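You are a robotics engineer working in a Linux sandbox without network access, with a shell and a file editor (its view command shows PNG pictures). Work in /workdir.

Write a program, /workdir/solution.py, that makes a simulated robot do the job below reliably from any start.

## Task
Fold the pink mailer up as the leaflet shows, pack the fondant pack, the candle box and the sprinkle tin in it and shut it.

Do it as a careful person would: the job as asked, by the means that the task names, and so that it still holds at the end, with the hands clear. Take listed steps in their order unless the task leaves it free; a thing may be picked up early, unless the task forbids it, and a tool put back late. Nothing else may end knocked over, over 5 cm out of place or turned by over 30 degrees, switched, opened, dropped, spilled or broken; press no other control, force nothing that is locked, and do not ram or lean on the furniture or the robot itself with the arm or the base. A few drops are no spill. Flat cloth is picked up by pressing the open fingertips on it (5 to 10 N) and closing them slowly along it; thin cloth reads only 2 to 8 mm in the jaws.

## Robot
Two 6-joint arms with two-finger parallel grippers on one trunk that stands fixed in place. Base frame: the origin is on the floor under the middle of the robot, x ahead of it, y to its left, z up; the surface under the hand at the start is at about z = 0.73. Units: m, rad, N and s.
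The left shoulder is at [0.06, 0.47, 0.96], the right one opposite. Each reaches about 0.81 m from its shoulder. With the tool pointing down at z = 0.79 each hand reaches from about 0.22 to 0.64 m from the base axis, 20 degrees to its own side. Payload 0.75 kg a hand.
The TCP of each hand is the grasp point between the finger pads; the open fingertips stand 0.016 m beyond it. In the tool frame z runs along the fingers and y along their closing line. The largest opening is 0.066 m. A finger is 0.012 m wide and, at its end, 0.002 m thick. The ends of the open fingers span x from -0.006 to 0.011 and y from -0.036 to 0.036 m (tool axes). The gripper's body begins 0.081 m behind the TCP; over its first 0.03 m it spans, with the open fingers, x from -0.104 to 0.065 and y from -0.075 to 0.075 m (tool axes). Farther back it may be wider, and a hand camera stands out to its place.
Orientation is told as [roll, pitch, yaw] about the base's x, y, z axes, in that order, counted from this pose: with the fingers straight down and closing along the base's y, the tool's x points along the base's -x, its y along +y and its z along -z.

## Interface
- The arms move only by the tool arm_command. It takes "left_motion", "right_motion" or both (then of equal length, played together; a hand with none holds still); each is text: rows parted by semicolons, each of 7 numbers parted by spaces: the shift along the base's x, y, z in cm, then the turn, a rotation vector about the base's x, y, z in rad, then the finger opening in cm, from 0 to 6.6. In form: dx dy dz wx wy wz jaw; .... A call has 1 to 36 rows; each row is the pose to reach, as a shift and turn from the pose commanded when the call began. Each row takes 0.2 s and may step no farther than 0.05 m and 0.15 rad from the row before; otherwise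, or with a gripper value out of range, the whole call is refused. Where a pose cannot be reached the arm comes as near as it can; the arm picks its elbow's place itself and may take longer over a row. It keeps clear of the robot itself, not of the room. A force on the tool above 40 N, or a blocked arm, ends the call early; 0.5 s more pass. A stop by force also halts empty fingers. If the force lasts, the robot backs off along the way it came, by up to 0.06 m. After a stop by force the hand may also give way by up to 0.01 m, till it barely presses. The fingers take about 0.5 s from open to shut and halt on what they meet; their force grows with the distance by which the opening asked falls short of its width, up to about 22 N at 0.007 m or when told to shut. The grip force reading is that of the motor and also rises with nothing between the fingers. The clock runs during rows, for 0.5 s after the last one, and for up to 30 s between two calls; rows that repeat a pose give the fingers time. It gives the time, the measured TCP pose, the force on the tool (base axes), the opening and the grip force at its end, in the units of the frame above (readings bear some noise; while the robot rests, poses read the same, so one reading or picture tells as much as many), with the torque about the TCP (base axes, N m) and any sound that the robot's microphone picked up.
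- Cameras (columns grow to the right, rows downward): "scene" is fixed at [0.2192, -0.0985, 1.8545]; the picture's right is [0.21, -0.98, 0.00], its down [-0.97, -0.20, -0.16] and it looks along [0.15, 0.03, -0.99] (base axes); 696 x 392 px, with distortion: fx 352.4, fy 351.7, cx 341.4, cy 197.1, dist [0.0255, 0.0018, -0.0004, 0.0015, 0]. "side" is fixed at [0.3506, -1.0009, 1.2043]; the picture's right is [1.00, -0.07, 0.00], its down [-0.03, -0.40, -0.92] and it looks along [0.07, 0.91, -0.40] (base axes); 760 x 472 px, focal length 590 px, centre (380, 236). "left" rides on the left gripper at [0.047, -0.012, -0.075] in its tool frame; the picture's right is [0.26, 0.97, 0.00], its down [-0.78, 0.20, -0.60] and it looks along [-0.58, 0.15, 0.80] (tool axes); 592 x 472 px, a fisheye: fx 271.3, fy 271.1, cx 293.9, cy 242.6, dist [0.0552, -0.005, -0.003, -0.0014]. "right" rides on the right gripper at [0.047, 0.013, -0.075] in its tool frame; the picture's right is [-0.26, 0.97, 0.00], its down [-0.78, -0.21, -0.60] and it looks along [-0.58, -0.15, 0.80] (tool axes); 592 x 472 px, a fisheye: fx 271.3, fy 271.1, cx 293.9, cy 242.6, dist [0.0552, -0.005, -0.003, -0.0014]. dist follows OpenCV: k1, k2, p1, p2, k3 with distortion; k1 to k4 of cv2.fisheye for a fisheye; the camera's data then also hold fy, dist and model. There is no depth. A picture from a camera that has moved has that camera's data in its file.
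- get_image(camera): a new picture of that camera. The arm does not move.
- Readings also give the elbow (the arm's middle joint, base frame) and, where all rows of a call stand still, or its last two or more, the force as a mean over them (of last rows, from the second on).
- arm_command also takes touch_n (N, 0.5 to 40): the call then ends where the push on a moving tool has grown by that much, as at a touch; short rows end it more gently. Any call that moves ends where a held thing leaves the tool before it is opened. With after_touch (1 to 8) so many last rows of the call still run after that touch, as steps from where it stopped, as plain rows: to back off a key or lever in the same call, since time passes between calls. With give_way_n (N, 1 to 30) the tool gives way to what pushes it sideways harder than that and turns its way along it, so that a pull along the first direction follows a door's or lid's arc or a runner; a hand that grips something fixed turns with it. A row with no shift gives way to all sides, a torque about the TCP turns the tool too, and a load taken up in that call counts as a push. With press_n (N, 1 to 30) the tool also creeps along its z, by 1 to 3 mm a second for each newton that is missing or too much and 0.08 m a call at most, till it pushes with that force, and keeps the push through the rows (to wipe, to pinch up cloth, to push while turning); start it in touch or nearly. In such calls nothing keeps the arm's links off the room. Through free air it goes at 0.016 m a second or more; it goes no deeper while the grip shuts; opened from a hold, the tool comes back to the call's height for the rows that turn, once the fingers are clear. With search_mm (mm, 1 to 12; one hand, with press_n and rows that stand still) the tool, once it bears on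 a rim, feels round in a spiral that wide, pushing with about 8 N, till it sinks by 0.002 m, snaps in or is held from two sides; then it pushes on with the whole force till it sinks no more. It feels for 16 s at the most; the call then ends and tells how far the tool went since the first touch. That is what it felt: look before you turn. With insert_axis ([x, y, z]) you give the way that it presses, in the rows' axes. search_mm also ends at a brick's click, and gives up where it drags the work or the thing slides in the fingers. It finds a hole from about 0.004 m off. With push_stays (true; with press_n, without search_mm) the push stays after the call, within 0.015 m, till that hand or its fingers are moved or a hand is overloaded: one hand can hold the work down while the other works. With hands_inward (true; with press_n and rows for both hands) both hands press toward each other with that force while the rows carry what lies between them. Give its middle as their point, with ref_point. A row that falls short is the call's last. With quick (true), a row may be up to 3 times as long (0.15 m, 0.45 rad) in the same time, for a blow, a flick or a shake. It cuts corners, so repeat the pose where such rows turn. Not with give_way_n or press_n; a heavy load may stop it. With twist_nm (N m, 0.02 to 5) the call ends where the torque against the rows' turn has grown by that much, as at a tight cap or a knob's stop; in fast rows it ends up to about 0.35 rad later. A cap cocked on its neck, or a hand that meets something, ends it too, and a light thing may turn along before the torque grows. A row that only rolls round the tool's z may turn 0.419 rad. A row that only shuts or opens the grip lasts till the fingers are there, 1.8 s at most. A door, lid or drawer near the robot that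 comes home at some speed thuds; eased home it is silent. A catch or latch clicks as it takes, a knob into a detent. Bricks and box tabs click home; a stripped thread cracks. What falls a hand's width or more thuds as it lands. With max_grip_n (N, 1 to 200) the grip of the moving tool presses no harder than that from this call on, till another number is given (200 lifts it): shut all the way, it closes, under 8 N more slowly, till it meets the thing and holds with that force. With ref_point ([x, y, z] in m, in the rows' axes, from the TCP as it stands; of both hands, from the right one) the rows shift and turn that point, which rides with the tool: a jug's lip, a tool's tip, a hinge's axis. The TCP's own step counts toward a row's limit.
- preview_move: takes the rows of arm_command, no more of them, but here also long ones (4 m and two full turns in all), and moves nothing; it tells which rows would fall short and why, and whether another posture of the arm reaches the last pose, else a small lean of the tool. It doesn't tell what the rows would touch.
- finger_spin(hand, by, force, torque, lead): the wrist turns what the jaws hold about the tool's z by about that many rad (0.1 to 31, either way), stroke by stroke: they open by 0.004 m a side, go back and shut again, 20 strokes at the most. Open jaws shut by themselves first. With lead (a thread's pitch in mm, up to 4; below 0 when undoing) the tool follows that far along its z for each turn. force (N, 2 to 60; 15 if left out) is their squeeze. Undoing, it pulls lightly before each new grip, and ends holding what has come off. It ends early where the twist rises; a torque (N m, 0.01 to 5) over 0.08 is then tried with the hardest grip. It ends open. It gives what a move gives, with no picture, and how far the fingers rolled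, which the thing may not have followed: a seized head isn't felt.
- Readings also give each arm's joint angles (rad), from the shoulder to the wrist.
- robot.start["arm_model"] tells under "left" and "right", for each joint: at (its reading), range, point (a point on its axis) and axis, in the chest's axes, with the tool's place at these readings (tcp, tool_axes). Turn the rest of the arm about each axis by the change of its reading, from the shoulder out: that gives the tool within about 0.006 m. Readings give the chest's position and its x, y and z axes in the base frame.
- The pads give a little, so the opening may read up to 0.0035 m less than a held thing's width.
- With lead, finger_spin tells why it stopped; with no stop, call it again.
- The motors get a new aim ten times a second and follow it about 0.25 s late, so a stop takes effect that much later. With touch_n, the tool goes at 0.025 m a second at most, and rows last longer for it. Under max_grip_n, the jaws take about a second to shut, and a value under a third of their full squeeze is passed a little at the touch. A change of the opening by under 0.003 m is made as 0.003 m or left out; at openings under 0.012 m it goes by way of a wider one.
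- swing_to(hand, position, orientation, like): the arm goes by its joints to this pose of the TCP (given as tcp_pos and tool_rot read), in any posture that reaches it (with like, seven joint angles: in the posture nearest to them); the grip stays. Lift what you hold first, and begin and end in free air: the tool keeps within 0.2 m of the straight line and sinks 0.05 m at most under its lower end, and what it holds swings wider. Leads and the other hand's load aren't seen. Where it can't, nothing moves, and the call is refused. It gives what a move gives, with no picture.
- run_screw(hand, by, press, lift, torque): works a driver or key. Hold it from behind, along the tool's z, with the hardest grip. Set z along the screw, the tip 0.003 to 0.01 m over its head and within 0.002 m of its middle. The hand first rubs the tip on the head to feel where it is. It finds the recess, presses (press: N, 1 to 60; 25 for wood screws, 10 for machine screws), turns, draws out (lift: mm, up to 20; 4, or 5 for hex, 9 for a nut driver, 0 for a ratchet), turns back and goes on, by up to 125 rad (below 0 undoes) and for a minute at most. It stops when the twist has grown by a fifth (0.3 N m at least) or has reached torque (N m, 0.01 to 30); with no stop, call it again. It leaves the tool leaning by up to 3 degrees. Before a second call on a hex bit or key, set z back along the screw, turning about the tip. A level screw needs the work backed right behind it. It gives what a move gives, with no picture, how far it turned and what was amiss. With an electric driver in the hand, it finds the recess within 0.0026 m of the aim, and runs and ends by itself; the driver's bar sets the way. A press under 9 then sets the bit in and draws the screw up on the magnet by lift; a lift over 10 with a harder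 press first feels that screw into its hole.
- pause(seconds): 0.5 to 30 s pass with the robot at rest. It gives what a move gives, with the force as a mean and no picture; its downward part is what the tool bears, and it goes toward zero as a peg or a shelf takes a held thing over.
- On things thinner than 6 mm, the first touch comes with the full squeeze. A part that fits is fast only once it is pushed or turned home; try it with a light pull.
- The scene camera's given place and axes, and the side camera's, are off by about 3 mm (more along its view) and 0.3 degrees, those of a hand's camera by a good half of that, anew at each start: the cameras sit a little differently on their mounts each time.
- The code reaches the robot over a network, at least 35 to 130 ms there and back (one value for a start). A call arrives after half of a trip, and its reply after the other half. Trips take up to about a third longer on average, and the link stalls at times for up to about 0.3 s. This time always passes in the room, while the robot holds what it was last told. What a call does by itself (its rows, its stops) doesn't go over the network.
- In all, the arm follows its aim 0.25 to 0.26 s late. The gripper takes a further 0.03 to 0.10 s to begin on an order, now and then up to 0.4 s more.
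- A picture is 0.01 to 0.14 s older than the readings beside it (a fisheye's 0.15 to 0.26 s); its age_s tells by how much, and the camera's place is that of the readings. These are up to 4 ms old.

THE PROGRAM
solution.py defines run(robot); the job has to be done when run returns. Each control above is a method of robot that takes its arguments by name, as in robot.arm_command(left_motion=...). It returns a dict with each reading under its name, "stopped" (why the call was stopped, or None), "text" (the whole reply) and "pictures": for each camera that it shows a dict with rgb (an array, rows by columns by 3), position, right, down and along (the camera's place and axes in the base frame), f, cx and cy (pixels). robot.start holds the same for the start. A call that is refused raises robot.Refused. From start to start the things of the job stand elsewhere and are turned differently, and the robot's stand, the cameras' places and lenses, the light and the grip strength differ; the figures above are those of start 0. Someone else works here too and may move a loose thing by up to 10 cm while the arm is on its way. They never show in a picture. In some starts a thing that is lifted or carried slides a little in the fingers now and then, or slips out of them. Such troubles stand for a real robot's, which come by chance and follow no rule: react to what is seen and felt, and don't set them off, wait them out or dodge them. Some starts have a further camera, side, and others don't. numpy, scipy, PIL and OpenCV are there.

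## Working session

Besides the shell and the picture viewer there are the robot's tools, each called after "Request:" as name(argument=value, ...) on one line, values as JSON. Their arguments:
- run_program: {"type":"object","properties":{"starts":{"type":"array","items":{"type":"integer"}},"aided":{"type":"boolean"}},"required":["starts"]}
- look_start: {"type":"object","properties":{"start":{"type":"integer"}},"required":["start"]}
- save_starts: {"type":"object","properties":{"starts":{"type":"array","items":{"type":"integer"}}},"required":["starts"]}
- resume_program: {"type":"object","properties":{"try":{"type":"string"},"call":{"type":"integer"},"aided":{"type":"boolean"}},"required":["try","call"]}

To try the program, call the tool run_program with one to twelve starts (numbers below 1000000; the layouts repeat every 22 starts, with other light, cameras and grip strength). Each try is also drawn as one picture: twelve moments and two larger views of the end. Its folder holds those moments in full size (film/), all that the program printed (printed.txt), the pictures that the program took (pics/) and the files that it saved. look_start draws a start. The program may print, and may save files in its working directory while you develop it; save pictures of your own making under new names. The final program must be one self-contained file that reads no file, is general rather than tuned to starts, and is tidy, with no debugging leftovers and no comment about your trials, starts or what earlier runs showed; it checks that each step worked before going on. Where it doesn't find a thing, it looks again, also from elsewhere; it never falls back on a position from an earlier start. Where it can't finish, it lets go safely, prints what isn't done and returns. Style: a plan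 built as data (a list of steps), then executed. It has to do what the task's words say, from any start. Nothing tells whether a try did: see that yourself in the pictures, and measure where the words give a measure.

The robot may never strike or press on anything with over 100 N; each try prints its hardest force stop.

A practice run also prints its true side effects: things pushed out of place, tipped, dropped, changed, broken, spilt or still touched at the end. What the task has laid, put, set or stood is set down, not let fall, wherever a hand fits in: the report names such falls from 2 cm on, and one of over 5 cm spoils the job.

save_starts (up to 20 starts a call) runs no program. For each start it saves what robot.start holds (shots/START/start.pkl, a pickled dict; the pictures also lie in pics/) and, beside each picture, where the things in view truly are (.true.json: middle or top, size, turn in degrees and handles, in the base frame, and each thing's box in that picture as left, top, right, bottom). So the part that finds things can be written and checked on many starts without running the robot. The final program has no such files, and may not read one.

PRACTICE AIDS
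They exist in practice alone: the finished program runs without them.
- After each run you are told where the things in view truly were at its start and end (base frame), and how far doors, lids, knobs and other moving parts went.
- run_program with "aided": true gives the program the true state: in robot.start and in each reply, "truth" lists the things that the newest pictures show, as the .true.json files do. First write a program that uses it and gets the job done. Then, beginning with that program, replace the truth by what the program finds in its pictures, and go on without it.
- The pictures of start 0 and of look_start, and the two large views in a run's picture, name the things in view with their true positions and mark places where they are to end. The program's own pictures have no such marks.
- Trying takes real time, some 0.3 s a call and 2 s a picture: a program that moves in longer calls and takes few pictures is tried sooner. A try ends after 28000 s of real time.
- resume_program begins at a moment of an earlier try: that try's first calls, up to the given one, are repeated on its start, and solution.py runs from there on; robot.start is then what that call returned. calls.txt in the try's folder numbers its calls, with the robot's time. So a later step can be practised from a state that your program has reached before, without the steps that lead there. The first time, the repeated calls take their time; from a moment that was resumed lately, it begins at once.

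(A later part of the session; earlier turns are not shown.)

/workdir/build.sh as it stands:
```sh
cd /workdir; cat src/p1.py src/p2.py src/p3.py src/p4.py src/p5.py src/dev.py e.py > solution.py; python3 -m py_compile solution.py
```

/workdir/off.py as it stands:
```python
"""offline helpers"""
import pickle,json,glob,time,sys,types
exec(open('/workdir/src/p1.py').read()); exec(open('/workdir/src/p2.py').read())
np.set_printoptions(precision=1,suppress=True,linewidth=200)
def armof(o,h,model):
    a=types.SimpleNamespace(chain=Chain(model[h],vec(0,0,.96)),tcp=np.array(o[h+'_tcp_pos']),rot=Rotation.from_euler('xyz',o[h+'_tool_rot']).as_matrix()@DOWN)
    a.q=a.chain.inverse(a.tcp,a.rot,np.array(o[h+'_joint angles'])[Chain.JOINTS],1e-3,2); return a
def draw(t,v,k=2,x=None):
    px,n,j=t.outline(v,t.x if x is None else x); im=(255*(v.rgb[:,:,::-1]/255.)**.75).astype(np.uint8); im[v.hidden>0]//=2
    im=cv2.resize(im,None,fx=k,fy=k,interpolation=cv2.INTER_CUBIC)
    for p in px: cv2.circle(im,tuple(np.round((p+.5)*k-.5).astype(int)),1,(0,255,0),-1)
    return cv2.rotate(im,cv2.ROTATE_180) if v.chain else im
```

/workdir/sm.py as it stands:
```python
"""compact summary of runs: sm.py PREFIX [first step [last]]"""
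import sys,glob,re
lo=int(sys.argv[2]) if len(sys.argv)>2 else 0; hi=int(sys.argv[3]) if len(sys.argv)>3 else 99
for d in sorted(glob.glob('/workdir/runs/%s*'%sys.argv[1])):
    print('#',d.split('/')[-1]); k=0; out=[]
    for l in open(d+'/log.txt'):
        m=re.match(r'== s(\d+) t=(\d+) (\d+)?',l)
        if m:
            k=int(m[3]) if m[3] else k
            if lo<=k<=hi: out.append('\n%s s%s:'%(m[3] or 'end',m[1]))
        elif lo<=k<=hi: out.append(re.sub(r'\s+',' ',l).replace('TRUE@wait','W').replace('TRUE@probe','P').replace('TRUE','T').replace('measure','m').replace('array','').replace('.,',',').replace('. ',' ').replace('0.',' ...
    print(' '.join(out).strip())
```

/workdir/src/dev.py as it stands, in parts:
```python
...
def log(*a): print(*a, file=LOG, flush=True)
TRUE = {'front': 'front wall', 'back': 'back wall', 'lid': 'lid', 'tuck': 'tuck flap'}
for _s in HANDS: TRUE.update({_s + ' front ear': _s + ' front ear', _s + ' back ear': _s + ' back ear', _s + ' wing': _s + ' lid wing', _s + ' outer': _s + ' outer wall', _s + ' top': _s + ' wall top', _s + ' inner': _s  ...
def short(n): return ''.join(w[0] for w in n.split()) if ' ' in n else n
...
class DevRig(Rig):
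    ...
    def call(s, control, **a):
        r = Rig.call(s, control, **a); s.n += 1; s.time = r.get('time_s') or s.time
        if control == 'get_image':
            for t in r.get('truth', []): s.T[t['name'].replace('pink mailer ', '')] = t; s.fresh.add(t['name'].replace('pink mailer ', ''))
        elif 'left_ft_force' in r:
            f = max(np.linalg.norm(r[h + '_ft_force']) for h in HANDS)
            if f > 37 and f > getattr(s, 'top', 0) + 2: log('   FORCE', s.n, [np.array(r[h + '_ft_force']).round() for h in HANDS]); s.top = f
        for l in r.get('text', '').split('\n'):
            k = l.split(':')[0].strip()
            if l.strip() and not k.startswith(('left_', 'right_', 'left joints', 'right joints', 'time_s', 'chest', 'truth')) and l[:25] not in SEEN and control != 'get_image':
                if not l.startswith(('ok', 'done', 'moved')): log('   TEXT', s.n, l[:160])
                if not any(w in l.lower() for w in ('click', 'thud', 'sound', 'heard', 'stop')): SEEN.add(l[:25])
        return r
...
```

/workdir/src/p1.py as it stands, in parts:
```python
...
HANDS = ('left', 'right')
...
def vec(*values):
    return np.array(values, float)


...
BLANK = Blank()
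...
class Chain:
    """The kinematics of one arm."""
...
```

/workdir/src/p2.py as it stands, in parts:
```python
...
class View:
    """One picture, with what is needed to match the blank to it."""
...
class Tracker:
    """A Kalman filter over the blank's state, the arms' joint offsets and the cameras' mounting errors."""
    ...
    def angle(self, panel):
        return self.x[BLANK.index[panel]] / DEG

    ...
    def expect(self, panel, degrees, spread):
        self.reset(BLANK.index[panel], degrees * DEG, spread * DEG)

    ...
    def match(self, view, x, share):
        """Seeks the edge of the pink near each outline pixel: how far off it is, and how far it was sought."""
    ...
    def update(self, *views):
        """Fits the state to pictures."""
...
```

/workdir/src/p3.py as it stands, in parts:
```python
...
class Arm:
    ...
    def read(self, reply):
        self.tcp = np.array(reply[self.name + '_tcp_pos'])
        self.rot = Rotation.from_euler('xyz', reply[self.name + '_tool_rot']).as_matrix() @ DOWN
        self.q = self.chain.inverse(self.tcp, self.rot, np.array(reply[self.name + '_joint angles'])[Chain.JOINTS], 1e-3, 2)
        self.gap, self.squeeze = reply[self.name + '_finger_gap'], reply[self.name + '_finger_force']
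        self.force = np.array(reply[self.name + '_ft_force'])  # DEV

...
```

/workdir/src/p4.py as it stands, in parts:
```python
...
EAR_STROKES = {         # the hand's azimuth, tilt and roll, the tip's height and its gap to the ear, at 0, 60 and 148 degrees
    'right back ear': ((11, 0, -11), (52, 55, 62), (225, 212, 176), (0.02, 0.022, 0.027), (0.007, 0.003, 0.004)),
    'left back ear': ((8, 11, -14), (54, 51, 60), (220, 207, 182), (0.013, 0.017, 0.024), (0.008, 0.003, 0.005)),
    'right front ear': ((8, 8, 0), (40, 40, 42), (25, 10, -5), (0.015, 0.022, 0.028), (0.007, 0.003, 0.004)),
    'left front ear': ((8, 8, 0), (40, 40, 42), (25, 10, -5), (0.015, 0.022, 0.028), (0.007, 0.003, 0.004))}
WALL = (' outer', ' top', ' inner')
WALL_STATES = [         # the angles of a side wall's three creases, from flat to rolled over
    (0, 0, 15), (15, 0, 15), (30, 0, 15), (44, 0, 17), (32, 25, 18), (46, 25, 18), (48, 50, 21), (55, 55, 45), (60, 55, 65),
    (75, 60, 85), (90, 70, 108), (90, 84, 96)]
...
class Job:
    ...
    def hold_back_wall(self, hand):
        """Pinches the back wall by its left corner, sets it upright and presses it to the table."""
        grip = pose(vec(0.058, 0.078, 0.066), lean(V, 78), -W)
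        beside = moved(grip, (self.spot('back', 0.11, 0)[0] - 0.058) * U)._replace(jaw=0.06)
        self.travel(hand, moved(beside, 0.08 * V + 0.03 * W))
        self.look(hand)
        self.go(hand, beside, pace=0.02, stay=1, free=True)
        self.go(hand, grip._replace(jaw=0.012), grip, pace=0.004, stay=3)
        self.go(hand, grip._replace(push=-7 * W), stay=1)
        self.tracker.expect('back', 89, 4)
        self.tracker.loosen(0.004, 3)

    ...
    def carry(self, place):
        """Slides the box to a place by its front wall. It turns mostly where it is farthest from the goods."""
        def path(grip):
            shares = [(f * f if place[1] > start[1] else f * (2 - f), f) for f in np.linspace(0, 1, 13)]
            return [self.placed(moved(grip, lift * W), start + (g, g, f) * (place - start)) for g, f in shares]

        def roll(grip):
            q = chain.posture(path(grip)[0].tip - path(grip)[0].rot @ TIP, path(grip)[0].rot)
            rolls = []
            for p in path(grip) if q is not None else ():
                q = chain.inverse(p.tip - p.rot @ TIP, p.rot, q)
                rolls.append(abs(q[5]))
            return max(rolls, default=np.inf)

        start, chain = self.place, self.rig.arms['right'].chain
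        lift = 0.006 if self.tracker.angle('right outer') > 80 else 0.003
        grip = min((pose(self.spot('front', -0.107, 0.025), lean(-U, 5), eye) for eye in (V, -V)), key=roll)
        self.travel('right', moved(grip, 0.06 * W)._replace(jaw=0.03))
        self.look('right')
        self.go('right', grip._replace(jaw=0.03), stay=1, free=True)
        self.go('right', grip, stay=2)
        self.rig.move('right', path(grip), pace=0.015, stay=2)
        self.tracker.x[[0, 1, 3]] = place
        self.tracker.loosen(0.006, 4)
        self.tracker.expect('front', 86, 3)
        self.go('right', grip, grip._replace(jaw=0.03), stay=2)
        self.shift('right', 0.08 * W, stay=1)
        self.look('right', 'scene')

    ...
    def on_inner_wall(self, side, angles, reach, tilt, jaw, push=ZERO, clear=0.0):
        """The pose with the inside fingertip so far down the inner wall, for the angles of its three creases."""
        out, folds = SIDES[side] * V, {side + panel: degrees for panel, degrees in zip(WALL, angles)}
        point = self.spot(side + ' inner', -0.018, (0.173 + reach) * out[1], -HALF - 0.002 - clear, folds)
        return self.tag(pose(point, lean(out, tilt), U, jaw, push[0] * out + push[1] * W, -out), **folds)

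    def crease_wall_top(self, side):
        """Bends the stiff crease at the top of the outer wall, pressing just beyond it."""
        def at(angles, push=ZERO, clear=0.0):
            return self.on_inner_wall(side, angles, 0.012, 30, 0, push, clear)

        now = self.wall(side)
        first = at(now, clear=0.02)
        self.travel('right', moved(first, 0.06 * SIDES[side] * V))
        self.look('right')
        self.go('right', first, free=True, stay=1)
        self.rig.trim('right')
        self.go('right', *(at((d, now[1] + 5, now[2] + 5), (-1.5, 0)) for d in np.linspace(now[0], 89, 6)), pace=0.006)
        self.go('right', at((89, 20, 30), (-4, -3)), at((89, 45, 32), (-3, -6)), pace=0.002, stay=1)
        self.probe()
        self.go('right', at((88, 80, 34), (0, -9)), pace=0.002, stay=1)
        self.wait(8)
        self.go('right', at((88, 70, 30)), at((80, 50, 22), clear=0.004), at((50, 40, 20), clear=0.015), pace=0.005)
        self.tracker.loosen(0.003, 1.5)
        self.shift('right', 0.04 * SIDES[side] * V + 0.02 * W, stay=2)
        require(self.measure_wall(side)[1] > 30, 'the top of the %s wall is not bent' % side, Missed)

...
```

```bash
cd /workdir; python3 sm.py 052_start6; python3 sm.py 052_start2 | head -40; cat pk.py ov.py
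```

```text
# 052_start6
0 s0: T (.339 -.312 1); 
1 s11: drag [ 348 -27.]; W (.347 -.284 2) back=58 lbe=6; m@45 back 23/22; T back=22 lbe=1; 
2 s46: W (.345 -.287 1) back=138 lid=7 lbe=-5; m@62 back 78/78; T back=78 lid=1 lbe=-1; 
3 s63: drag [ 393 -295.]; W (.391 -.294 3) front=14 back=74; m@101 front 13/14; FAILED@101 the front crease is at only 13 degrees ['lift_front_wall:1130', 'check:901']; 
3 s103: W front=80; m@120 front 44/44; T front=44; 
4 s121: W front=144 lfe=-17 rfe=-17; m@137 front 85/85; T front=85 lfe=-5 rfe=-5; 
5 s138: carry [ 400 -270 1.]; T (.399 -.271 10); W back=58 rbe=156; m@165 rbe 96/93; T rbe=93; 
6 s166: W front=70 rfe=160; m@177 rfe 103/95; T rfe=95; 
7 s178: carry [ 400 -270 35.]; T (.388 -.271 35) front=84; W rt=13 ri=41; m@215 ri 16/19; T rt=-1 ri=19; 
8 s216: W ro=79 rt=9 ri=35; m@227 ro 43/42 rt 3/1 ri 19/21; T ro=42 rt=1 ri=21; 
9 s228: P (.385 -.273 34) back=90 ro=90 rt=45 ri=38; W rfe=89 ro=86 rt=75 ri=48; m@253 rfe 102/88 ro 46/47 rt 35/42 ri 29/26; T ro=47 rt=42 ri=26; 
10 s254: look r@256 69/41 rfe 102/88 rt 35/42; P (.382 -.273 33 tilt 1) ro=90 rt=69 ri=111; TEXT 261 heard: click, click; P (.384 -.273 34) rt=81 ri=100; 
11 s265: carry [ 360 -210 193.]; T (.355 -.209 193) front=88; W (.354 -.206 193) lbe=152 rt=94 ri=86; m@296 lbe 71/90; FAILED@296 the left back ear crease is at only 71 degrees ['crease_ear:1176', 'check:901']; T lbe=90; 
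11 s298: look r@300 96/14 lbe 71/90; W lbe=158; m@308 lbe 102/94; T lbe=94; 
12 s309: W lfe=165; m@320 lfe 100/98 lt -6/0; T lfe=98; 
13 s321: look r@323 88/10 lt -6/0; look r@325 53/11 lt -6/0; W (.354 -.202 194) lo=8 lt=15 li=27; m@340 lt -6/5 li 26/14; T lt=5 li=14; 
14 s341: look r@343 97/25 lt -7/5 li 26/14; W lt=12 li=22; m@352 lt 5/6 li 18/14; T lt=6 li=14; 
15 s353: P lo=90 lt=51 li=27; W lt=89 li=31; m@367 lo 50/50 lt 50/51 li 18/16; T lt=51 li=16; 
16 s368: P lfe=90 lbe=90 lt=69 li=111; TEXT 375 heard: click, click; P lt=80 li=100; 
17 s379: carry [ 335 -110 28.]; T (.325 -.104 -80); sight fond s [ 4.1 -4.7 0 ]; sight fond l [ 4.3 -3.1 0 ]; sight fond l None; P fond IN[ 11 -29 12.] yaw 180 tilt 1; 
18 s416: sight cand s [ 4.7 -4.5 1 ]; sight cand r [ 8.6 -17.8 0 ]; sight cand l [ 5.9 -2.9 0 ]; sight cand l [ 4.8 -2.9 0 ]; sight cand l [ 4.7 -2.6 0 ]; P cand [521 42 747.] yaw -178 tilt 0; P cand IN[ 4 31 11.] yaw 180 tilt 0; 
19 s447: sight spri s [ 5 -4.3 2 ]; sight spri l [ 5 -3 2.]; sight spri l [ 4.2 -2.7 2 ]; P good [541 54 734.] yaw 177 tilt 0; P spri IN[20 3 28.] yaw 175 tilt 0; 
20 s470: carry [ 335 -175 353.]; T (.331 -.173 -7) cand IN[ 8 29 11.] yaw 180 tilt 0 fond IN[ 12 -30 11.] yaw 180 tilt 0 spri IN[20 2 28.] yaw 174 tilt 0; W tuck=138 lw=-17; T lw=-6; 
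21 s500: W lid=-3 tuck=79 lw=158; m@510 lw 71/94; FAILED@510 the left wing crease is at only 71 degrees ['crease_wing:1420', 'check:901']; T lw=94; 
21 s512: look l@514 72/43 lw 71/94; W lw=169; m@522 lw 71/101; FAILED@522 the left wing crease is at only 71 degrees ['crease_wing:1420', 'check:901']; T lw=101; 
21 s524: look l@526 64/47 lw 71/101; W lw=170; m@534 lw 68/102; FAILED@534 the left wing crease is at only 68 degrees ['crease_wing:1420', 'check:901']; T lw=102; find@545 lw 68/102; 
21 s545: look r@547 125/17 lw 69/102; look l@551 71/48 lw 69/102; W (.331 -.176 -7 tilt 1) lw=158 cand IN[ 8 29 13.] yaw 179 tilt 1 fond IN[ 12 -30 12.] yaw 180 tilt 1 spri IN[20 1 3.] yaw 174 tilt 1; m@559 lw 70/102; FAILED@559 the left wing crease is at only 70 degrees ['crease_wing:1420', 'check:901']; T (.331 -.176 -7) lw=102; 
21 s561: look l@563 68/46 lw 70/102; W lw=167; m@571 lw 71/102; FAILED@571 the left wing crease is at only 71 degrees ['crease_wing:1420', 'check:901']; T lw=102; 
21 s573: look l@575 72/46 lw 71/102; W lw=169; m@583 lw 71/102; FAILED@583 the left wing crease is at only 71 degrees ['crease_wing:1420', 'check:901']; T lw=102; STOP;
# 052_start2
0 s0: T (.278 -.087 -14); 
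1 s12: swivel; drag [ 339 -299.]; T (.366 -.234 -5); drag [ 360 -27.]; W (.369 -.264 -7) back=58 lbe=6; m@69 back 25/26; T back=26 lbe=1; 
2 s70: W back=139 lid=8 lbe=-6; m@86 back 78/79; T back=79 lid=1 lbe=-1; 
3 s87: drag [ 392 -27.]; W (.401 -.271 -6) front=10 back=74; m@125 front 10/10; FAILED@125 the front crease is at only 10 degrees ['lift_front_wall:1130', 'check:901']; 
3 s127: W front=77; m@145 front 43/43; T front=43; 
4 s146: W front=144 lfe=-16 rfe=-16; m@162 front 85/85; T front=85 lfe=-3 rfe=-3; 
5 s163: carry [ 400 -270 1.]; T (.406 -.273 10); W back=55 rbe=156; m@190 rbe 92/92; T rbe=92; 
6 s191: W front=70 rfe=158; m@202 rfe 102/94; T rfe=94; 
7 s203: carry [ 400 -270 35.]; T (.397 -.275 35) front=84 back=61; W ri=12; m@240 ri 17/12; 
8 s241: W ro=81 rt=8 ri=27; m@252 ro 43/44 rt 13/1 ri 7/17; T ro=43 rt=1 ri=17; 
9 s253: look r@265 67/9 rt 13/1 ri 7/16; P back=91 ro=90 rt=48 ri=32; W rfe=89 rt=84 ri=40; m@278 ro 48/48 rt 50/49 ri 21/22; T ro=48 rt=49 ri=22; 
10 s279: look r@281 115/17 rfe 100/88; P (.397 -.278 35) ro=90 rt=70 ri=110; W rt=76 ri=104; m@294 ro 89/90 rt 68/76 ri 86/104; FAILED@294 the tabs of the right wall did not click home []; 
10 s296: TEXT 297 heard: click, click; TEXT 297 stops so far: 1, the hardest at 50 N; TEXT 297 stopped in row 10 (right hand): the force on the tool passed its limit at 50 N (the readings are from after the stop); the commanded pose is now the md on; FAILED@297 the right arm stopped short (stopped in row 10 (right hand): the force on the tool passed its limit at 50 N (the readings are from after the stop); the commanded pose is now the md one) ['roll_wall_over:1245', 'travel:829', 'travel:735']; TEXT 300 stops so far: 1, the hardest at 50 N; TEXT 301 stops so far: 1, the hardest at 50 N; TEXT 302 stops so far: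 1, the hardest at 50 N; TEXT 303 stops so far: 1, the hardest at 50 N; TEXT 304 stops so far: 1, the hardest at 50 N; TEXT 305 stops so far: 1, the hardest at 50 N; TEXT 306 stops so far: 1, the hardest at 50 N; 
10 s309: TEXT 310 stops so far: 1, the hardest at 50 N; TEXT 311 stops so far: 1, the hardest at 50 N; TEXT 312 stops so far: 1, the hardest at 50 N; TEXT 314 stops so far: 1, the hardest at 50 N; TEXT 315 stops so far: 1, the hardest at 50 N; TEXT 316 stops so far: 1, the hardest at 50 N; TEXT 317 stops so far: 1, the hardest at 50 N; TEXT 319 stops so far: 1, the hardest at 50 N; TEXT 320 stops so far: 1, the hardest at 50 N; TEXT 321 stops so far: 1, the hardest at 50 N; P (.400 -.277 36 tilt 1) front=88 rt=80; TEXT 323 stops so far: 1, the hardest at 50 N; P (.401 -.277 36); TEXT 325 stops so far: 1, the hardest at 50 N; TEXT 326 stops so far: 1, the hardest at 50 N; TEXT 327 stops so far: 1, the hardest at 50 N; W ri=100; m@331 ro 89/90 rt 64/80 ri 86/100; FAILED@331 the tabs of the right wall did not click home []; TEXT 334 stops so far: 1, the hardest at 50 N; TEXT 335 stops so far: 1, the hardest at 50 N; TEXT 336 stops so far: 1, the hardest at 50 N; TEXT 337 stops so far: 1, the hardest at 50 N; TEXT 338 stops so far: 1, the hardest at 50 N; TEXT 339 stops so far: 1, the hardest at 50 N; TEXT 340 stops so far: 1, the hardest at 50 N; 
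10 s343: TEXT 344 stops so far: 1, the hardest at 50 N; TEXT 345 stops so far: 1, the hardest at 50 N; TEXT 347 stops so far: 1, the hardest at 50 N; TEXT 348 stops so far: 1, the hardest at 50 N; TEXT 349 stops so far: 1, the hardest at 50 N; TEXT 350 stops so far: 1, the hardest at 50 N; TEXT 352 stops so far: 1, the hardest at 50 N; TEXT 353 stops so far: 1, the hardest at 50 N; TEXT 354 stops so far: 1, the hardest at 50 N; P (.401 -.279 36 tilt 1); TEXT 356 stops so far: 1, the hardest at 50 N; P (.402 -.279 37); TEXT 358 stops so far: 1, the hardest at 50 N; TEXT 359 stops so far: 1, the hardest at 50 N; TEXT 360 stops so far: 1, the hardest at 50 N; m@364 ro 87/90 rt 63/80 ri 85/99; FAILED@364 the tabs of the right wall did not click home []; 
10 s366: TEXT 367 stops so far: 2, the hardest at 52 N; TEXT 367 stopped in row 10 (right hand): the force on the tool passed its limit at 52 N (the readings are from after the stop); the commanded pose is now the md on; FAILED@367 the right arm stopped short (stopped in row 10 (right hand): the force on the tool passed its limit at 52 N (the readings are from after the stop); the commanded pose is now the md one) ['roll_wall_over:1245', 'travel:829', 'travel:735']; T rt=86 ri=93; TEXT 370 stops so far: 2, the hardest at 52 N; TEXT 371 stops so far: 2, the hardest at 52 N; TEXT 372 stops so far: 2, the hardest at 52 N; TEXT 373 stops so far: 2, the hardest at 52 N; TEXT 374 stops so far: 2, the hardest at 52 N; TEXT 375 stops so far: 2, the hardest at 52 N; TEXT 376 stops so far: 2, the hardest at 52 N; 
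10 s379: TEXT 380 stops so far: 2, the hardest at 52 N; TEXT 381 stops so far: 2, the hardest at 52 N; TEXT 383 stops so far: 2, the hardest at 52 N; TEXT 384 stops so far: 2, the hardest at 52 N; TEXT 385 stops so far: 2, the hardest at 52 N; TEXT 386 stops so far: 2, the hardest at 52 N; TEXT 388 stops so far: 2, the hardest at 52 N; TEXT 389 stops so far: 2, the hardest at 52 N; TEXT 390 stops so far: 2, the hardest at 52 N; P (.402 -.280 36 tilt 1); TEXT 392 stops so far: 2, the hardest at 52 N; P (.404 -.280 37); TEXT 394 stops so far: 2, the hardest at 52 N; TEXT 395 stops so far: 2, the hardest at 52 N; TEXT 396 stops so far: 2, the hardest at 52 N; m@400 ro 89/90 rt 63/86 ri 85/94; FAILED@400 the tabs of the right wall did not click home []; TEXT 403 stops so far: 2, the hardest at 52 N; TEXT 404 stops so far: 2, the hardest at 52 N; TEXT 405 stops so far: 2, the hardest at 52 N; TEXT 406 stops so far: 2, the hardest at 52 N; TEXT 407 stops so far: 2, the hardest at 52 N; TEXT 408 stops so far: 2, the hardest at 52 N; TEXT 409 stops so far: 2, the hardest at 52 N; 
10 s412: TEXT 413 stops so far: 2, the hardest at 52 N; TEXT 414 stops so far: 2, the hardest at 52 N; TEXT 416 stops so far: 2, the hardest at 52 N; TEXT 417 stops so far: 2, the hardest at 52 N; TEXT 418 stops so far: 2, the hardest at 52 N; TEXT 419 stops so far: 3, the hardest at 59 N; TEXT 419 stopped in row 24 (right hand): the force on the tool passed its limit at 59 N (the readings are from after the stop); the commanded pose is now the md on; FAILED@419 the right arm stopped short (stopped in row 24 (right hand): the force on the tool passed its limit at 59 N (the readings are from after the stop); the commanded pose is now the md one) ['roll_wall_over:1245', 'travel:829', 'travel:735']; STOP;
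# 052_start21
0 s0: T (.305 -.291 0); 
1 s12: drag [ 350 -27.]; W (.345 -.280 2) back=59 lbe=6; m@47 back 24/26; T back=26 lbe=1; 
2 s48: W back=138 lid=7 lbe=-5; m@64 back 78/78; T back=78 lid=1 lbe=-1; 
3 s65: drag [ 401 -27.]; W (.405 -.270 1) front=7 back=72; m@104 front 7/7; FAILED@104 the front crease is at only 7 degrees ['lift_front_wall:1130', 'check:901']; 
3 s106: W front=76; m@123 front 42/42; T front=42; 
4 s124: W front=142 lfe=-13 rfe=-13; m@140 front 84/84; T (.409 -.271 2) front=84 lfe=-1 rfe=-1; 
5 s141: W back=58 rbe=156; m@157 rbe 94/92; T rbe=92; 
6 s158: W front=69 rfe=158; m@169 rfe 103/94; T rfe=94; 
7 s170: carry [ 400 -270 35.]; T (.394 -.274 35) front=84; W rt=13 ri=41; m@207 ri 21/19; T rt=-1 ri=19; 
8 s208: W ro=80 rt=9 ri=35; m@219 ro 42/43 rt 15/1 ri 8/21; T ro=43 rt=1 ri=21; 
9 s220: look r@232 16/68 [-.6 19 1.7] back 89/61 rt 14/1 ri 8/21; P (.349 -.266 25 tilt 22) ro=84; W (.349 -.266 25 tilt 21); m@244 [ 3.9 -18.1 7.8] back 89/60 ro 45/45 rt 24/1 ri 17/21; FAILED@244 the top of the right wall is not bent ['crease_wall_top:1235']; T (.353 -.266 26 tilt 21) ro=45; 
9 s246: look r@248 3/84 [ 3.9 -18.1 7.8] back 89/60 rt 24/1; P (.350 -.267 26 tilt 17) ro=80; W (.349 -.267 26 tilt 15); m@261 [ 3.5 -2.2 8 ] back 93/56 ro 49/45 rt 50/1 ri 21/21; T (.351 -.266 26 tilt 17) ro=45; 
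10 s262: look r@264 1/116 [ 3.5 -19.2 8 ] back 93/56 rt 50/1; P (.326 -.118 13) ro=34; P ro=26; W ro=34; m@277 [ 54.3 -169.1 21.8] back 94/55 ro 90/34 rt 84/-0 ri 96/18; FAILED@277 the tabs of the right wall did not click home []; 
10 s279: TEXT 280 stops so far: 1, the hardest at 40 N; TEXT 280 stopped in row 11 (right hand): the force on the tool passed its limit at 40 N (the readings are from after the stop); the commanded pose is now the md on; FAILED@280 the right arm stopped short (stopped in row 11 (right hand): the force on the tool passed its limit at 40 N (the readings are from after the stop); the commanded pose is now the md one) ['roll_wall_over:1245', 'travel:829', 'travel:735']; TEXT 283 stops so far: 1, the hardest at 40 N; TEXT 284 stops so far: 1, the hardest at 40 N; TEXT 285 stops so far: 1, the hardest at 40 N; TEXT 286 stops so far: 1, the hardest at 40 N; TEXT 287 stops so far: 1, the hardest at 40 N; TEXT 288 stops so far: 1, the hardest at 40 N; TEXT 289 stops so far: 1, the hardest at 40 N; TEXT 290 stops so far: 1, the hardest at 40 N; TEXT 294 stops so far: 1, the hardest at 40 N; TEXT 297 stops so far: 1, the hardest at 40 N; TEXT 300 stops so far: 1, the hardest at 40 N; TEXT 303 stops so far: 1, the hardest at 40 N; TEXT 306 stops so far: 1, the hardest at 40 N; TEXT 307 stops so far: 1, the hardest at 40 N; TEXT 308 stops so far: 1, the hardest at 40 N; TEXT 312 stops so far: 1, the hardest at 40 N; TEXT 315 stops so far: 1, the hardest at 40 N; TEXT 318 stops so far: 1, the hardest at 40 N; TEXT 321 stops so far: 1, the hardest at 40 N; find@323 [ -1.6 4.1 -178.9] back 93/56 ro 98/35 rt 84/-0 ri 96/18; 
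10 s323: TEXT 324 stops so far: 1, the hardest at 40 N; carry [ 400 -270 35.]; TEXT 325 stops so far: 1, the hardest at 40 N; look r@327 5/94 [ -1.6 4 -179 ] back 93/56 ro 98/35 rt 84/-0; TEXT 328 stops so far: 1, the hardest at 40 N; TEXT 329 stops so far: 1, the hardest at 40 N; TEXT 330 stops so far: 1, the hardest at 40 N; TEXT 331 stops so far: 1, the hardest at 40 N; TEXT 332 stops so far: 1, the hardest at 40 N; TEXT 333 stops so far: 1, the hardest at 40 N; FAILED@336 the mailer has been moved ['carry:1052', 'look:1677', 'look:887']; T (.305 -.193 24) front=71 rfe=76; TEXT 339 stops so far: 1, the hardest at 40 N; TEXT 340 stops so far: 1, the hardest at 40 N; TEXT 341 stops so far: 1, the hardest at 40 N; TEXT 342 stops so far: 1, the hardest at 40 N; find@345 [ 4.2 -127.7 2.9] front 86/71 rfe 102/76 ro 98/34 rt 85/-0 ri 96/19; 
10 s345: carry [ 400 -270 35.]; TEXT 346 stops so far: 1, the hardest at 40 N; look r@348 29/110 [ 39.1 -127.8 2.6] front 86/71 back 92/60 rfe 101/76 ro 97/34 rt 85/-0 ri 96/19; TEXT 349 stops so far: 1, the hardest at 40 N; TEXT 350 stops so far: 1, the hardest at 40 N; TEXT 351 stops so far: 1, the hardest at 40 N; TEXT 352 stops so far: 1, the hardest at 40 N; TEXT 353 stops so far: 1, the hardest at 40 N; look r+s@356 26/326 [106.1 -7.6 8.2] front 86/74 back 92/60 ro 97/35 rt 85/-0 ri 96/19; T (.297 -.196 21) rfe=93; carry [ 400 -270 35.]; TEXT 358 stops so far: 1, the hardest at 40 N; look r@360 0/148 [106 -7.5 8.1] front 86/74 back 92/60 ro 97/35 rt 85/-0 ri 96/19; TEXT 361 stops so far: 1, the hardest at 40 N; TEXT 362 stops so far: 1, the hardest at 40 N; TEXT 363 stops so far: 1, the hardest at 40 N; TEXT 364 stops so far: 1, the hardest at 40 N; TEXT 365 stops so far: 1, the hardest at 40 N; FAILED@368 the mailer has been moved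 ['carry:1052', 'look:1677', 'look:887']; T (.332 -.192 -3 tilt 13) back=63 rbe=85; TEXT 371 stops so far: 1, the hardest at 40 N; TEXT 372 stops so far: 1, the hardest at 40 N; TEXT 373 stops so far: 1, the hardest at 40 N; TEXT 374 stops so far: 1, the hardest at 40 N; TEXT 378 stops so far: 1, the hardest at 40 N; TEXT 381 stops so far: 1, the hardest at 40 N; TEXT 384 stops so far: 1, the hardest at 40 N; TEXT 387 stops so far: 1, the hardest at 40 N; TEXT 390 stops so far: 1, the hardest at 40 N; TEXT 391 stops so far: 1, the hardest at 40 N; TEXT 392 stops so far: 1, the hardest at 40 N; TEXT 396 stops so far: 1, the hardest at 40 N; TEXT 399 stops so far: 1, the hardest at 40 N; TEXT 402 stops so far: 1, the hardest at 40 N; TEXT 405 stops so far: 1, the hardest at 40 N; undone ['roll the right wall over', 'fold the left back ear in', 'fold the left front ear in', 'lift the edge of the left wall', 'raise the left wall', 'bend the top of the left wall', 'roll the left wall over', 'pack the fondant pack', 'pack the candle box', 'pack the sprinkle tin', 'fold the tuck flap', 'fold the left wing', 'fold the right wing', 'shut the lid']; TEXT 408 stops so far: 1, the hardest at 40 N; TEXT 409 stops so far: 1, the hardest at 40 N; TEXT 410 stops so far: 1, the hardest at 40 N; T (.333 -.563 221 tilt 25) back=58 rbe=77 ro=29 ri=17; 
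end s412:
"""pk.py RUN cols scale name[:x0,y0,x1,y1] ...  montage of a run's pictures (name = number)"""
import sys,glob,cv2,numpy as np,os
d=glob.glob('/workdir/runs/%s*'%sys.argv[1])[0]; cols=int(sys.argv[2]); sc=float(sys.argv[3]); ims=[]; crop=None
for a in sys.argv[4:]:
    n,*c=a.split(':'); crop=[int(k) for k in c[0].split(',')] if c and c[0] else (None if c else crop)
    f=glob.glob(d+'/pics/%03d_*.png'%int(n))[0]; i=cv2.imread(f)
    if f.endswith(('left.png','right.png')): i=cv2.rotate(i,cv2.ROTATE_180)
    if crop: i=i[crop[1]:crop[3],crop[0]:crop[2]]
    i=cv2.resize((255*(i/255.)**0.75).astype(np.uint8),None,fx=sc,fy=sc,interpolation=cv2.INTER_AREA if sc<1 else cv2.INTER_CUBIC)
    cv2.putText(i,os.path.basename(f)[:-4],(3,14),0,0.5,(0,255,255),1); ims.append(i)
H=max(i.shape[0] for i in ims); Wd=max(i.shape[1] for i in ims); ims=[cv2.copyMakeBorder(i,0,H-i.shape[0],0,Wd-i.shape[1],0) for i in ims]
while len(ims)%cols: ims.append(ims[0]*0)
cv2.imwrite('/workdir/v/a.png',np.vstack([np.hstack(ims[k:k+cols]) for k in range(0,len(ims),cols)]))
"""overlay of the estimate on the views of the last run: ov.py i j k .. (index into views.pkl; no args lists)  env R, K scale, C crop"""
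from off import *
import os
d=(os.environ.get('R') and glob.glob('/workdir/runs/%s*'%os.environ['R'])[0]) or sorted(glob.glob('/workdir/runs/*'),key=lambda x:int(os.path.basename(x).split('_')[0]))[-1]
S=pickle.load(open(d+'/views.pkl','rb')); model=pickle.load(open(sorted(glob.glob(d+'/s*.pkl') or glob.glob('/workdir/runs/026*/s*.pkl'))[0],'rb'))['model']
def getview(s):
    a=s['arm'] and types.SimpleNamespace(chain=Chain(model[s['camera']],vec(0,0,.96)),**s['arm'])
    p=dict(s['picture']); p['rgb']=cv2.imdecode(p['rgb'],1) if p['rgb'].ndim<3 else p['rgb']
    return View(s['camera'],p,a)
if __name__=='__main__':
    if len(sys.argv)<2: print(' '.join('%s@%d'%(s['camera'][0],s['n']) for i,s in enumerate(S))); sys.exit()
    k=float(os.environ.get('K',1)); ims=[]
    for i in map(int,sys.argv[1:]):
        s=[s for s in S if s['n']==i][0]; t=Tracker(); t.x,t.cov=s['x'].copy(),s['cov'].copy(); v=getview(s)
        if not os.environ.get('PRE'): print(i,t.update(v))
        im=draw(t,v,k)
        if v.chain:
            im=cv2.rotate(im,cv2.ROTATE_180); e=t.x[t.mounts[v.camera]]; g=s['arm'].get('gap',.066)
            for y in (-g/2,g/2):
                for x in (-.001,.0085):
                    p=v.pixels((vec(x,y,.016)-v.position-e[:3])@from_rotvec(e[3:])@v.rot); cv2.circle(im,tuple(np.round((p+.5)*k-.5).astype(int)),1,(0,255,255),-1)
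            im=cv2.rotate(im,cv2.ROTATE_180)
        if os.environ.get('C'): c=[int(int(a)*k) for a in os.environ['C'].split(',')]; im=im[c[1]:c[3],c[0]:c[2]]
        cv2.putText(im,'%d %s'%(i,v.camera),(3,14),0,.5,(0,255,255),1); ims.append(im)
    H=max(i.shape[0] for i in ims); Wd=max(i.shape[1] for i in ims); ims=[cv2.copyMakeBorder(i,0,H-i.shape[0],0,Wd-i.shape[1],0) for i in ims]; c=max(1,min(len(ims),1400//Wd))
    while len(ims)%c: ims.append(0*ims[0])
    cv2.imwrite('v/a.png',np.vstack([np.hstack(ims[k:k+c]) for k in range(0,len(ims),c)]))
```

```bash
cd /workdir && python3 - <<'E'
s=open('sm.py').read()
s=s.replace("        m=re.match","        if 'stops so far' in l: continue\n        l=re.sub(r'\\(the readings are.*?one\\)?','',l)\n        m=re.match")
open('sm.py','w').write(s)
s=open('src/dev.py').read()
s=s.replace("'time_s', 'chest', 'truth'))","'time_s', 'chest', 'truth', 'stops so far'))")
open('src/dev.py','w').write(s)
E
python3 sm.py 052_start3 | cut -c1-700| head -12; python3 sm.py 052_start13 | cut -c1-600 | head -26; python3 sm.py 052_start16 | cut -c1-600 | head -5; cat off.py
```

```text
# 052_start3
0 s0: T (.361 -.303 7); 
1 s11: swivel; T (.343 -.295 -1); drag [ 352 -27.]; W (.345 -.279 -1) back=58 lbe=6; m@58 back 25/26; T back=26 lbe=1; 
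2 s59: W back=138 lid=8 lbe=-5; m@75 back 78/78; T back=78 lid=1 lbe=-1; 
3 s76: drag [ 399 -27.]; W (.395 -.275 0) front=10 back=73; m@114 front 11/10; FAILED@114 the front crease is at only 11 degrees ['lift_front_wall:1130', 'check:901']; 
3 s116: W (.398 -.275 1) front=77; m@133 front 43/43; T front=43; 
4 s134: W front=144 lfe=-15 rfe=-15; m@150 front 73/85; FAILED@150 the front crease is at only 73 degrees ['crease_front_wall:1150', 'check:901']; T front=85 lfe=-2 rfe=-2; 
4 s152: look r@154 57/3 front 73/85; W front=143 lfe=-14 rfe=-14; m@162 front 73/85; FAILED@162 the front crease is at only 73 degrees ['crease_front_wall:1150', 'check:901']; T front=85 lfe=-3 rfe=-3; 
4 s164: look r@166 57/3 front 73/85; W front=143 lfe=-14 rfe=-14; m@174 front 73/85; FAILED@174 the front crease is at only 73 degrees ['crease_front_wall:1150', 'check:901']; T front=85 lfe=-3 rfe=-3; find@185 front 73/85; 
4 s185: look l@187 275/31 front 73/85; look r@191 56/4 front 73/85; W (.399 -.278 1) front=143 lfe=-15 rfe=-15; m@199 front 73/85; FAILED@199 the front crease is at only 73 degrees ['crease_front_wall:1150', 'check:901']; T front=85 lfe=-3 rfe=-3; 
4 s201: look r@203 59/4 front 73/85; W front=143 lfe=-14 rfe=-14; m@211 front 73/85; FAILED@211 the front crease is at only 73 degrees ['crease_front_wall:1150', 'check:901']; T front=85 lfe=-3 rfe=-3; 
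4 s213: look r@215 56/3 front 73/85; W front=143 lfe=-15 rfe=-15; m@223 front 73/85; FAILED@223 the front crease is at only 73 degrees ['crease_front_wall:1150', 'check:901']; T front=85 lfe=-3 rfe=-3; find@234 front 73/85; 
# 052_start13
0 s0: T (.347 -.303 11); 
1 s11: swivel; T (.321 -.292 0); drag [ 336 -27.]; W (.340 -.278 0) back=58 lbe=5; m@57 back 22/22; T back=22 lbe=1; 
2 s58: W back=137 lid=7 lbe=-4; m@74 back 78/78; T back=78 lid=1; 
3 s75: drag [ 390 -295.]; W (.388 -.290 1) back=73; m@113 front 3/1; FAILED@113 the front crease is at only 3 degrees ['lift_front_wall:1130', 'check:901']; 
3 s115: W (.392 -.290 2) front=75; m@134 front 42/42; T front=42; 
4 s135: W front=142 lfe=-12 rfe=-12; m@151 front 84/84; T front=84 rfe=-1; 
5 s152: carry [ 400 -270 1.]; T (.405 -.266 10) lfe=-1; W back=56 rbe=152; m@179 rbe 93/90; T rbe=90; 
6 s180: W front=68 rfe=157; m@191 rfe 104/93; T rfe=93; 
7 s192: carry [ 400 -270 35.]; look r+s@204 432/51 rfe 105/93; T (.394 -.273 36) front=84 back=62; W rt=13 ri=39; m@228 ri 11/17; T rt=-1 ri=17; 
8 s229: look r@231 159/3 ri 11/17; W ro=80 rt=8 ri=31; m@240 ro 42/42 rt 4/1 ri 17/20; T ro=42 rt=1 ri=20; 
9 s241: P (.393 -.276 36) back=91 ro=90 rt=54 ri=34; W rfe=89 ro=87 rt=75 ri=53; m@267 ro 44/44 rt 34/42 ri 29/29; T ro=44 rt=42 ri=29; 
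10 s268: look r@270 88/37 rt 34/42; TEXT 272 stopped in row 6 (right hand): the force on the tool passed its limit at 40 N; FAILED@272 the right arm stopped short (stopped in row 6 (right hand): the force on the tool passed its limit at 40 N ['roll_wall_over:1249']; T ro=68 rt=54 ri=35; find@285 back 91/78 rfe 102/88 rt 35/42; 
10 s285: carry [ 400 -270 35.]; look r@287 52/15 back 91/78 rfe 102/88; look r+s@294 196/134 back 92/75 rfe 102/88; T (.403 -.266 37) back=75 ro=48 ri=29; look l@300 105/70 back 92/75; look r@305 82/35 rt 36/42; P (.401 -.266 35 tilt 1) back=91 ro=90 rt=70 ri=110; TEXT 310 heard: click, click; P (.402 -.266 35) rt=80 ri=100; 
11 s314: carry [ 360 -210 193.]; T (.362 -.207 194) front=88; W lbe=153 rt=95 ri=85; m@345 lbe 93/91; T lbe=91; 
12 s346: W lfe=164; m@357 lfe 97/98; T lfe=98; 
13 s358: W (.362 -.201 194) lo=6 lt=19 li=24; m@376 lt -8/8 li 29/11; T lt=8 li=11; 
14 s377: look r@379 95/36 lt -8/8 li 28/11; W lo=85 lt=14 li=18; m@388 lt 2/8 li 15/11; T lt=8 li=11; 
15 s389: P lo=90 lt=44 li=22; W lo=86 lt=89; m@405 lo 50/50 lt 47/52 li 17/11; T lo=50 lt=52 li=11; 
16 s406: P (.360 -.198 195) lfe=90 lo=90 lt=71 li=109; TEXT 413 heard: click, click; P lt=80 li=100; 
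17 s417: carry [ 335 -110 28.]; T (.335 -.103 -79); sight fond s None; sight fond l None; sight fond r None; sight fond s None; sight fond l None; sight fond r None; TEXT 438 left hand out of reach, approached as far as the arm can: row 6 (row 6: the arm would meet the other arm; short by .003 m and .0 rad); FAILED@438 the left arm stopped short (out of reach) ['pack:1369', 'find_goods:925', 'travel:735']; TEXT 443 right hand out of reach, approached as far as the arm can: row 4 (row 4: the arm would meet the other arm; short by .01 m and .0 rad); TEXT 443 the right forearm leant on something,
# 052_start16
0 s0: T (.350 -.341 -6); 
1 s11: drag [ 331 -32.]; TEXT 26 left hand out of reach, approached as far as the arm can: row 5 (row 5: joint 2 at its end (1 is at the shoulder); short by .01 m and .017 rad); FAILED@26 the left arm stopped short (out of reach) ['hold_flap:966', 'press_on:958']; T (.342 -.329 -5); 
1 s35: FAILED@39 the left arm stopped short (out of reach) ['hold_flap:966', 'press_on:958']; 
1 s48: FAILED@52 the left arm stopped short (out of reach) ['hold_flap:966', 'press_on:958']; 
"""offline helpers"""
import pickle,json,glob,time,sys,types
exec(open('/workdir/src/p1.py').read()); exec(open('/workdir/src/p2.py').read())
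np.set_printoptions(precision=1,suppress=True,linewidth=200)
def armof(o,h,model):
    a=types.SimpleNamespace(chain=Chain(model[h],vec(0,0,.96)),tcp=np.array(o[h+'_tcp_pos']),rot=Rotation.from_euler('xyz',o[h+'_tool_rot']).as_matrix()@DOWN)
    a.q=a.chain.inverse(a.tcp,a.rot,np.array(o[h+'_joint angles'])[Chain.JOINTS],1e-3,2); return a
def draw(t,v,k=2,x=None):
    px,n,j=t.outline(v,t.x if x is None else x); im=(255*(v.rgb[:,:,::-1]/255.)**.75).astype(np.uint8); im[v.hidden>0]//=2
    im=cv2.resize(im,None,fx=k,fy=k,interpolation=cv2.INTER_CUBIC)
    for p in px: cv2.circle(im,tuple(np.round((p+.5)*k-.5).astype(int)),1,(0,255,0),-1)
    return cv2.rotate(im,cv2.ROTATE_180) if v.chain else im
```

```bash
cd /workdir && python3 sm.py 052_start13 17 17 | cut -c1-1500 | head -3; R=052_start3 python3 ov.py | tr ' ' '\n' | grep -E '@(14[0-9]|15[0-4])' | tr '\n' ' '; R=052_start3 K=0.8 python3 ov.py 148 149 150 154
```

```text
# 052_start13
r@142 l@148 r@149 s@150 r@154 148 Fit(hits=np.int64(213), misses=np.int64(45))
149 Fit(hits=np.int64(49), misses=np.int64(26))
150 Fit(hits=np.int64(283), misses=np.int64(53))
154 Fit(hits=np.int64(56), misses=np.int64(4))
```

View /workdir/v/a.png

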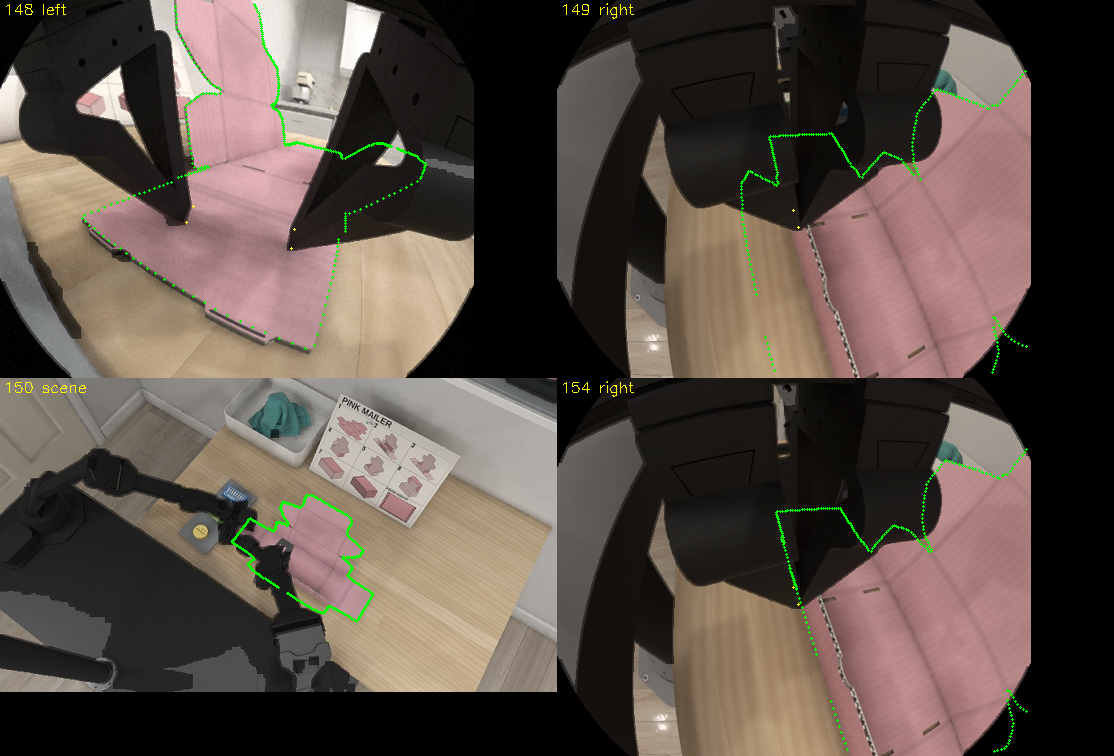

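```bash
cd /workdir && nproc && cat > ms.py <<'E'
"""offline replay of recorded measurements. cases() -> list of dict(run, n, step, views, x, cov, T)"""
from off import *
import re,os
src4=open('/workdir/src/p4.py').read(); exec(src4[src4.index("WALL = ("):src4.index("SWIVELS")])
TRUE = {'front': 'front wall', 'back': 'back wall', 'lid': 'lid', 'tuck': 'tuck flap'}
for _s in HANDS: TRUE.update({_s + ' front ear': _s + ' front ear', _s + ' back ear': _s + ' back ear', _s + ' wing': _s + ' lid wing', _s + ' outer': _s + ' outer wall', _s + ' top': _s + ' wall top', _s + ' inner': _s + ' inner wall'})
def short(n): return ''.join(w[0] for w in n.split()) if ' ' in n else n
def rng(p,lo,hi): return [p],np.arange(lo,hi+1,11)[:,None]
def wl(s): return [s+p for p in WALL],WALL_STATES
WHAT={1:rng('back',3,36),2:rng('back',20,90),3:rng('front',3,50),4:rng('front',40,95),5:rng('right back ear',5,104),6:rng('right front ear',5,104),7:rng('right inner',3,36),8:wl('right'),9:wl('right'),10:wl('right'),
 11:rng('left back ear',5,104),12:rng('left front ear',5,104),13:rng('left inner',3,36),14:wl('left'),15:wl('left'),16:wl('left'),20:rng('tuck',3,92),21:rng('left wing',5,105),22:rng('right wing',5,105),23:rng('lid',35,91)}
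def getview(s,model):
    a=s['arm'] and types.SimpleNamespace(chain=Chain(model[s['camera']],vec(0,0,.96)),**s['arm'])
    p=dict(s['picture']); p['rgb']=cv2.imdecode(p['rgb'],1) if p['rgb'].ndim<3 else p['rgb']
    return View(s['camera'],p,a)
def cases(*prefixes):
    out=[]
    for d in sorted(sum((glob.glob('/workdir/runs/%s*'%p) for p in prefixes),[])):
        S=pickle.load(open(d+'/views.pkl','rb')); model=pickle.load(open(sorted(glob.glob(d+'/s*.pkl'))[0],'rb'))['model']
        marks=[(int(a),int(b)) for a,b in re.findall(r'== s(\d+) t=\d+ (\d+)',open(d+'/log.txt').read())]
        for a,b,c in zip(S,S[1:],S[2:]):
            if [s['camera'] for s in (a,b,c)]==['left','right','scene'] and c['n']==a['n']+2:
                k=[m for n,m in marks if n<a['n']][-1]
                if k in WHAT: out.append(dict(run=os.path.basename(d),n=c['n'],step=k,raw=(a,b,c),model=model,T={**a['T'],**b['T'],**c['T']}))
    return out
def truth(c,p): return c['T'].get(TRUE[p],{}).get('now',np.nan)
def setup(c):
    t=Tracker(); t.x,t.cov=c['raw'][0]['x'].copy(),c['raw'][0]['cov'].copy()
    return t,[getview(s,c['model']) for s in c['raw']]
E
cat > t4.py <<'E'
from ms import *
C=cases('052'); print(len(C))
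for run,n in (('start3',150),('start6',510),('start6',296),('start2',252),('start13',376)):
    c=[c for c in C if c['run'].endswith(run) and c['n']==n][0]; panels,states=WHAT[c['step']]
    print(run,n,panels,[truth(c,p) for p in panels])
    for st in list(states)[-7:]+[[truth(c,p) for p in panels]] if len(panels)==1 else list(states)[2:6]+[[truth(c,p) for p in panels]]:
        t,V_=setup(c)
        for p,a in zip(panels,st): t.expect(p,a,6)
        f=t.update(*V_); per=[]
        for v in V_:
            off,span,jac,shown=t.match(v,t.x,0); m=np.abs(jac[:,[BLANK.index[p] for p in panels]]).max(1)>1e-9
            per.append('%d/%d (%d/%d)'%(np.sum(shown&(abs(off)<1.6)),np.sum(shown&~(abs(off)<1.6)),np.sum(m&shown&(abs(off)<1.6)),np.sum(m&shown&~(abs(off)<1.6))))
        print('  ',st,'->',np.array([t.angle(p) for p in panels]),f.hits-f.misses,per)
E
python3 t4.py
```

```text
2
75
start3 150 ['front'] [84.7]
   [40] -> [40.] 422 ['217/41 (0/12)', '48/28 (0/26)', '281/50 (0/46)']
   [51] -> [51.] 420 ['217/38 (0/8)', '48/26 (0/24)', '281/58 (0/54)']
   [62] -> [72.7] 611 ['215/34 (0/3)', '70/0 (19/0)', '364/4 (62/0)']
   [73] -> [72.9] 609 ['214/35 (0/2)', '69/1 (19/0)', '363/5 (62/0)']
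   [84] -> [84.8] 597 ['217/30 (0/0)', '108/2 (59/0)', '314/5 (33/1)']
   [95] -> [84.9] 597 ['217/30 (0/0)', '108/2 (59/0)', '314/5 (33/1)']
   [84.7] -> [84.8] 597 ['217/31 (0/0)', '108/2 (59/0)', '314/5 (33/1)']
start6 510 ['left wing'] [94.0]
   [38] -> [35.5] 179 ['87/59 (22/18)', '92/13 (0/9)', '108/40 (1/32)']
   [49] -> [54.1] 235 ['86/43 (21/15)', '94/10 (1/8)', '120/11 (11/3)']
   [60] -> [66.4] 278 ['88/33 (24/7)', '100/5 (7/3)', '140/9 (16/1)']
   [71] -> [71.1] 280 ['76/36 (12/8)', '100/3 (8/0)', '149/9 (16/1)']
   [82] -> [81.8] 242 ['66/31 (7/4)', '103/0 (8/0)', '109/6 (0/0)']
   [93] -> [91.9] 238 ['67/27 (8/2)', '103/1 (8/0)', '107/11 (1/3)']
   [104] -> [96.8] 238 ['69/29 (8/3)', '101/1 (8/0)', '106/9 (0/1)']
   [94.0] -> [92.3] 238 ['67/27 (8/2)', '102/2 (8/0)', '106/8 (0/0)']
start6 296 ['left back ear'] [90.1]
   [38] -> [38.] 285 ['156/30 (0/0)', '99/27 (0/10)', '101/8 (0/0)']
   [49] -> [49.] 281 ['155/34 (0/4)', '98/32 (0/15)', '100/11 (0/1)']
   [60] -> [61.4] 286 ['155/34 (1/5)', '100/31 (2/12)', '100/12 (0/1)']
   [71] -> [71.] 304 ['157/31 (2/4)', '100/17 (2/0)', '101/13 (0/1)']
   [82] -> [82.3] 307 ['158/29 (3/2)', '100/18 (2/0)', '101/10 (0/0)']
   [93] -> [93.3] 306 ['159/30 (4/2)', '99/17 (0/0)', '101/8 (0/0)']
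   [104] -> [103.] 297 ['157/29 (1/3)', '99/18 (0/0)', '100/10 (0/1)']
   [90.1] -> [91.5] 302 ['157/32 (4/1)', '99/19 (0/0)', '101/10 (0/0)']
start2 252 ['right outer', 'right top', 'right inner'] [43.5, 1.4, 16.6]
   (30, 0, 15) -> [43.   2.4 16.8] 665 ['208/25 (39/9)', '176/14 (19/8)', '327/10 (81/3)']
   (44, 0, 17) -> [43.5  0.9 17.5] 661 ['209/24 (40/8)', '174/14 (17/9)', '327/10 (81/3)']
   (32, 25, 18) -> [37.8 18.7 11.7] 653 ['206/24 (36/10)', '172/15 (15/10)', '328/10 (81/3)']
   (46, 25, 18) -> [42.5 12.7  6.8] 662 ['210/22 (40/8)', '175/16 (19/9)', '327/10 (81/3)']
   [43.5, 1.4, 16.6] -> [43.4  1.8 16.7] 664 ['209/24 (40/8)', '174/15 (17/9)', '327/10 (81/3)']
start13 376 ['left inner'] [10.8]
   [3] -> [13.2] 361 ['103/23 (0/7)', '72/22 (46/11)', '236/11 (47/2)']
   [14] -> [19.1] 391 ['110/15 (9/0)', '81/14 (47/10)', '237/9 (48/0)']
   [25] -> [23.9] 389 ['109/15 (9/0)', '81/14 (46/11)', '237/9 (48/0)']
   [36] -> [28.9] 392 ['110/15 (11/0)', '82/14 (47/11)', '237/9 (48/0)']
   [10.8] -> [17.2] 385 ['109/16 (8/1)', '78/16 (46/11)', '236/11 (47/2)']
```

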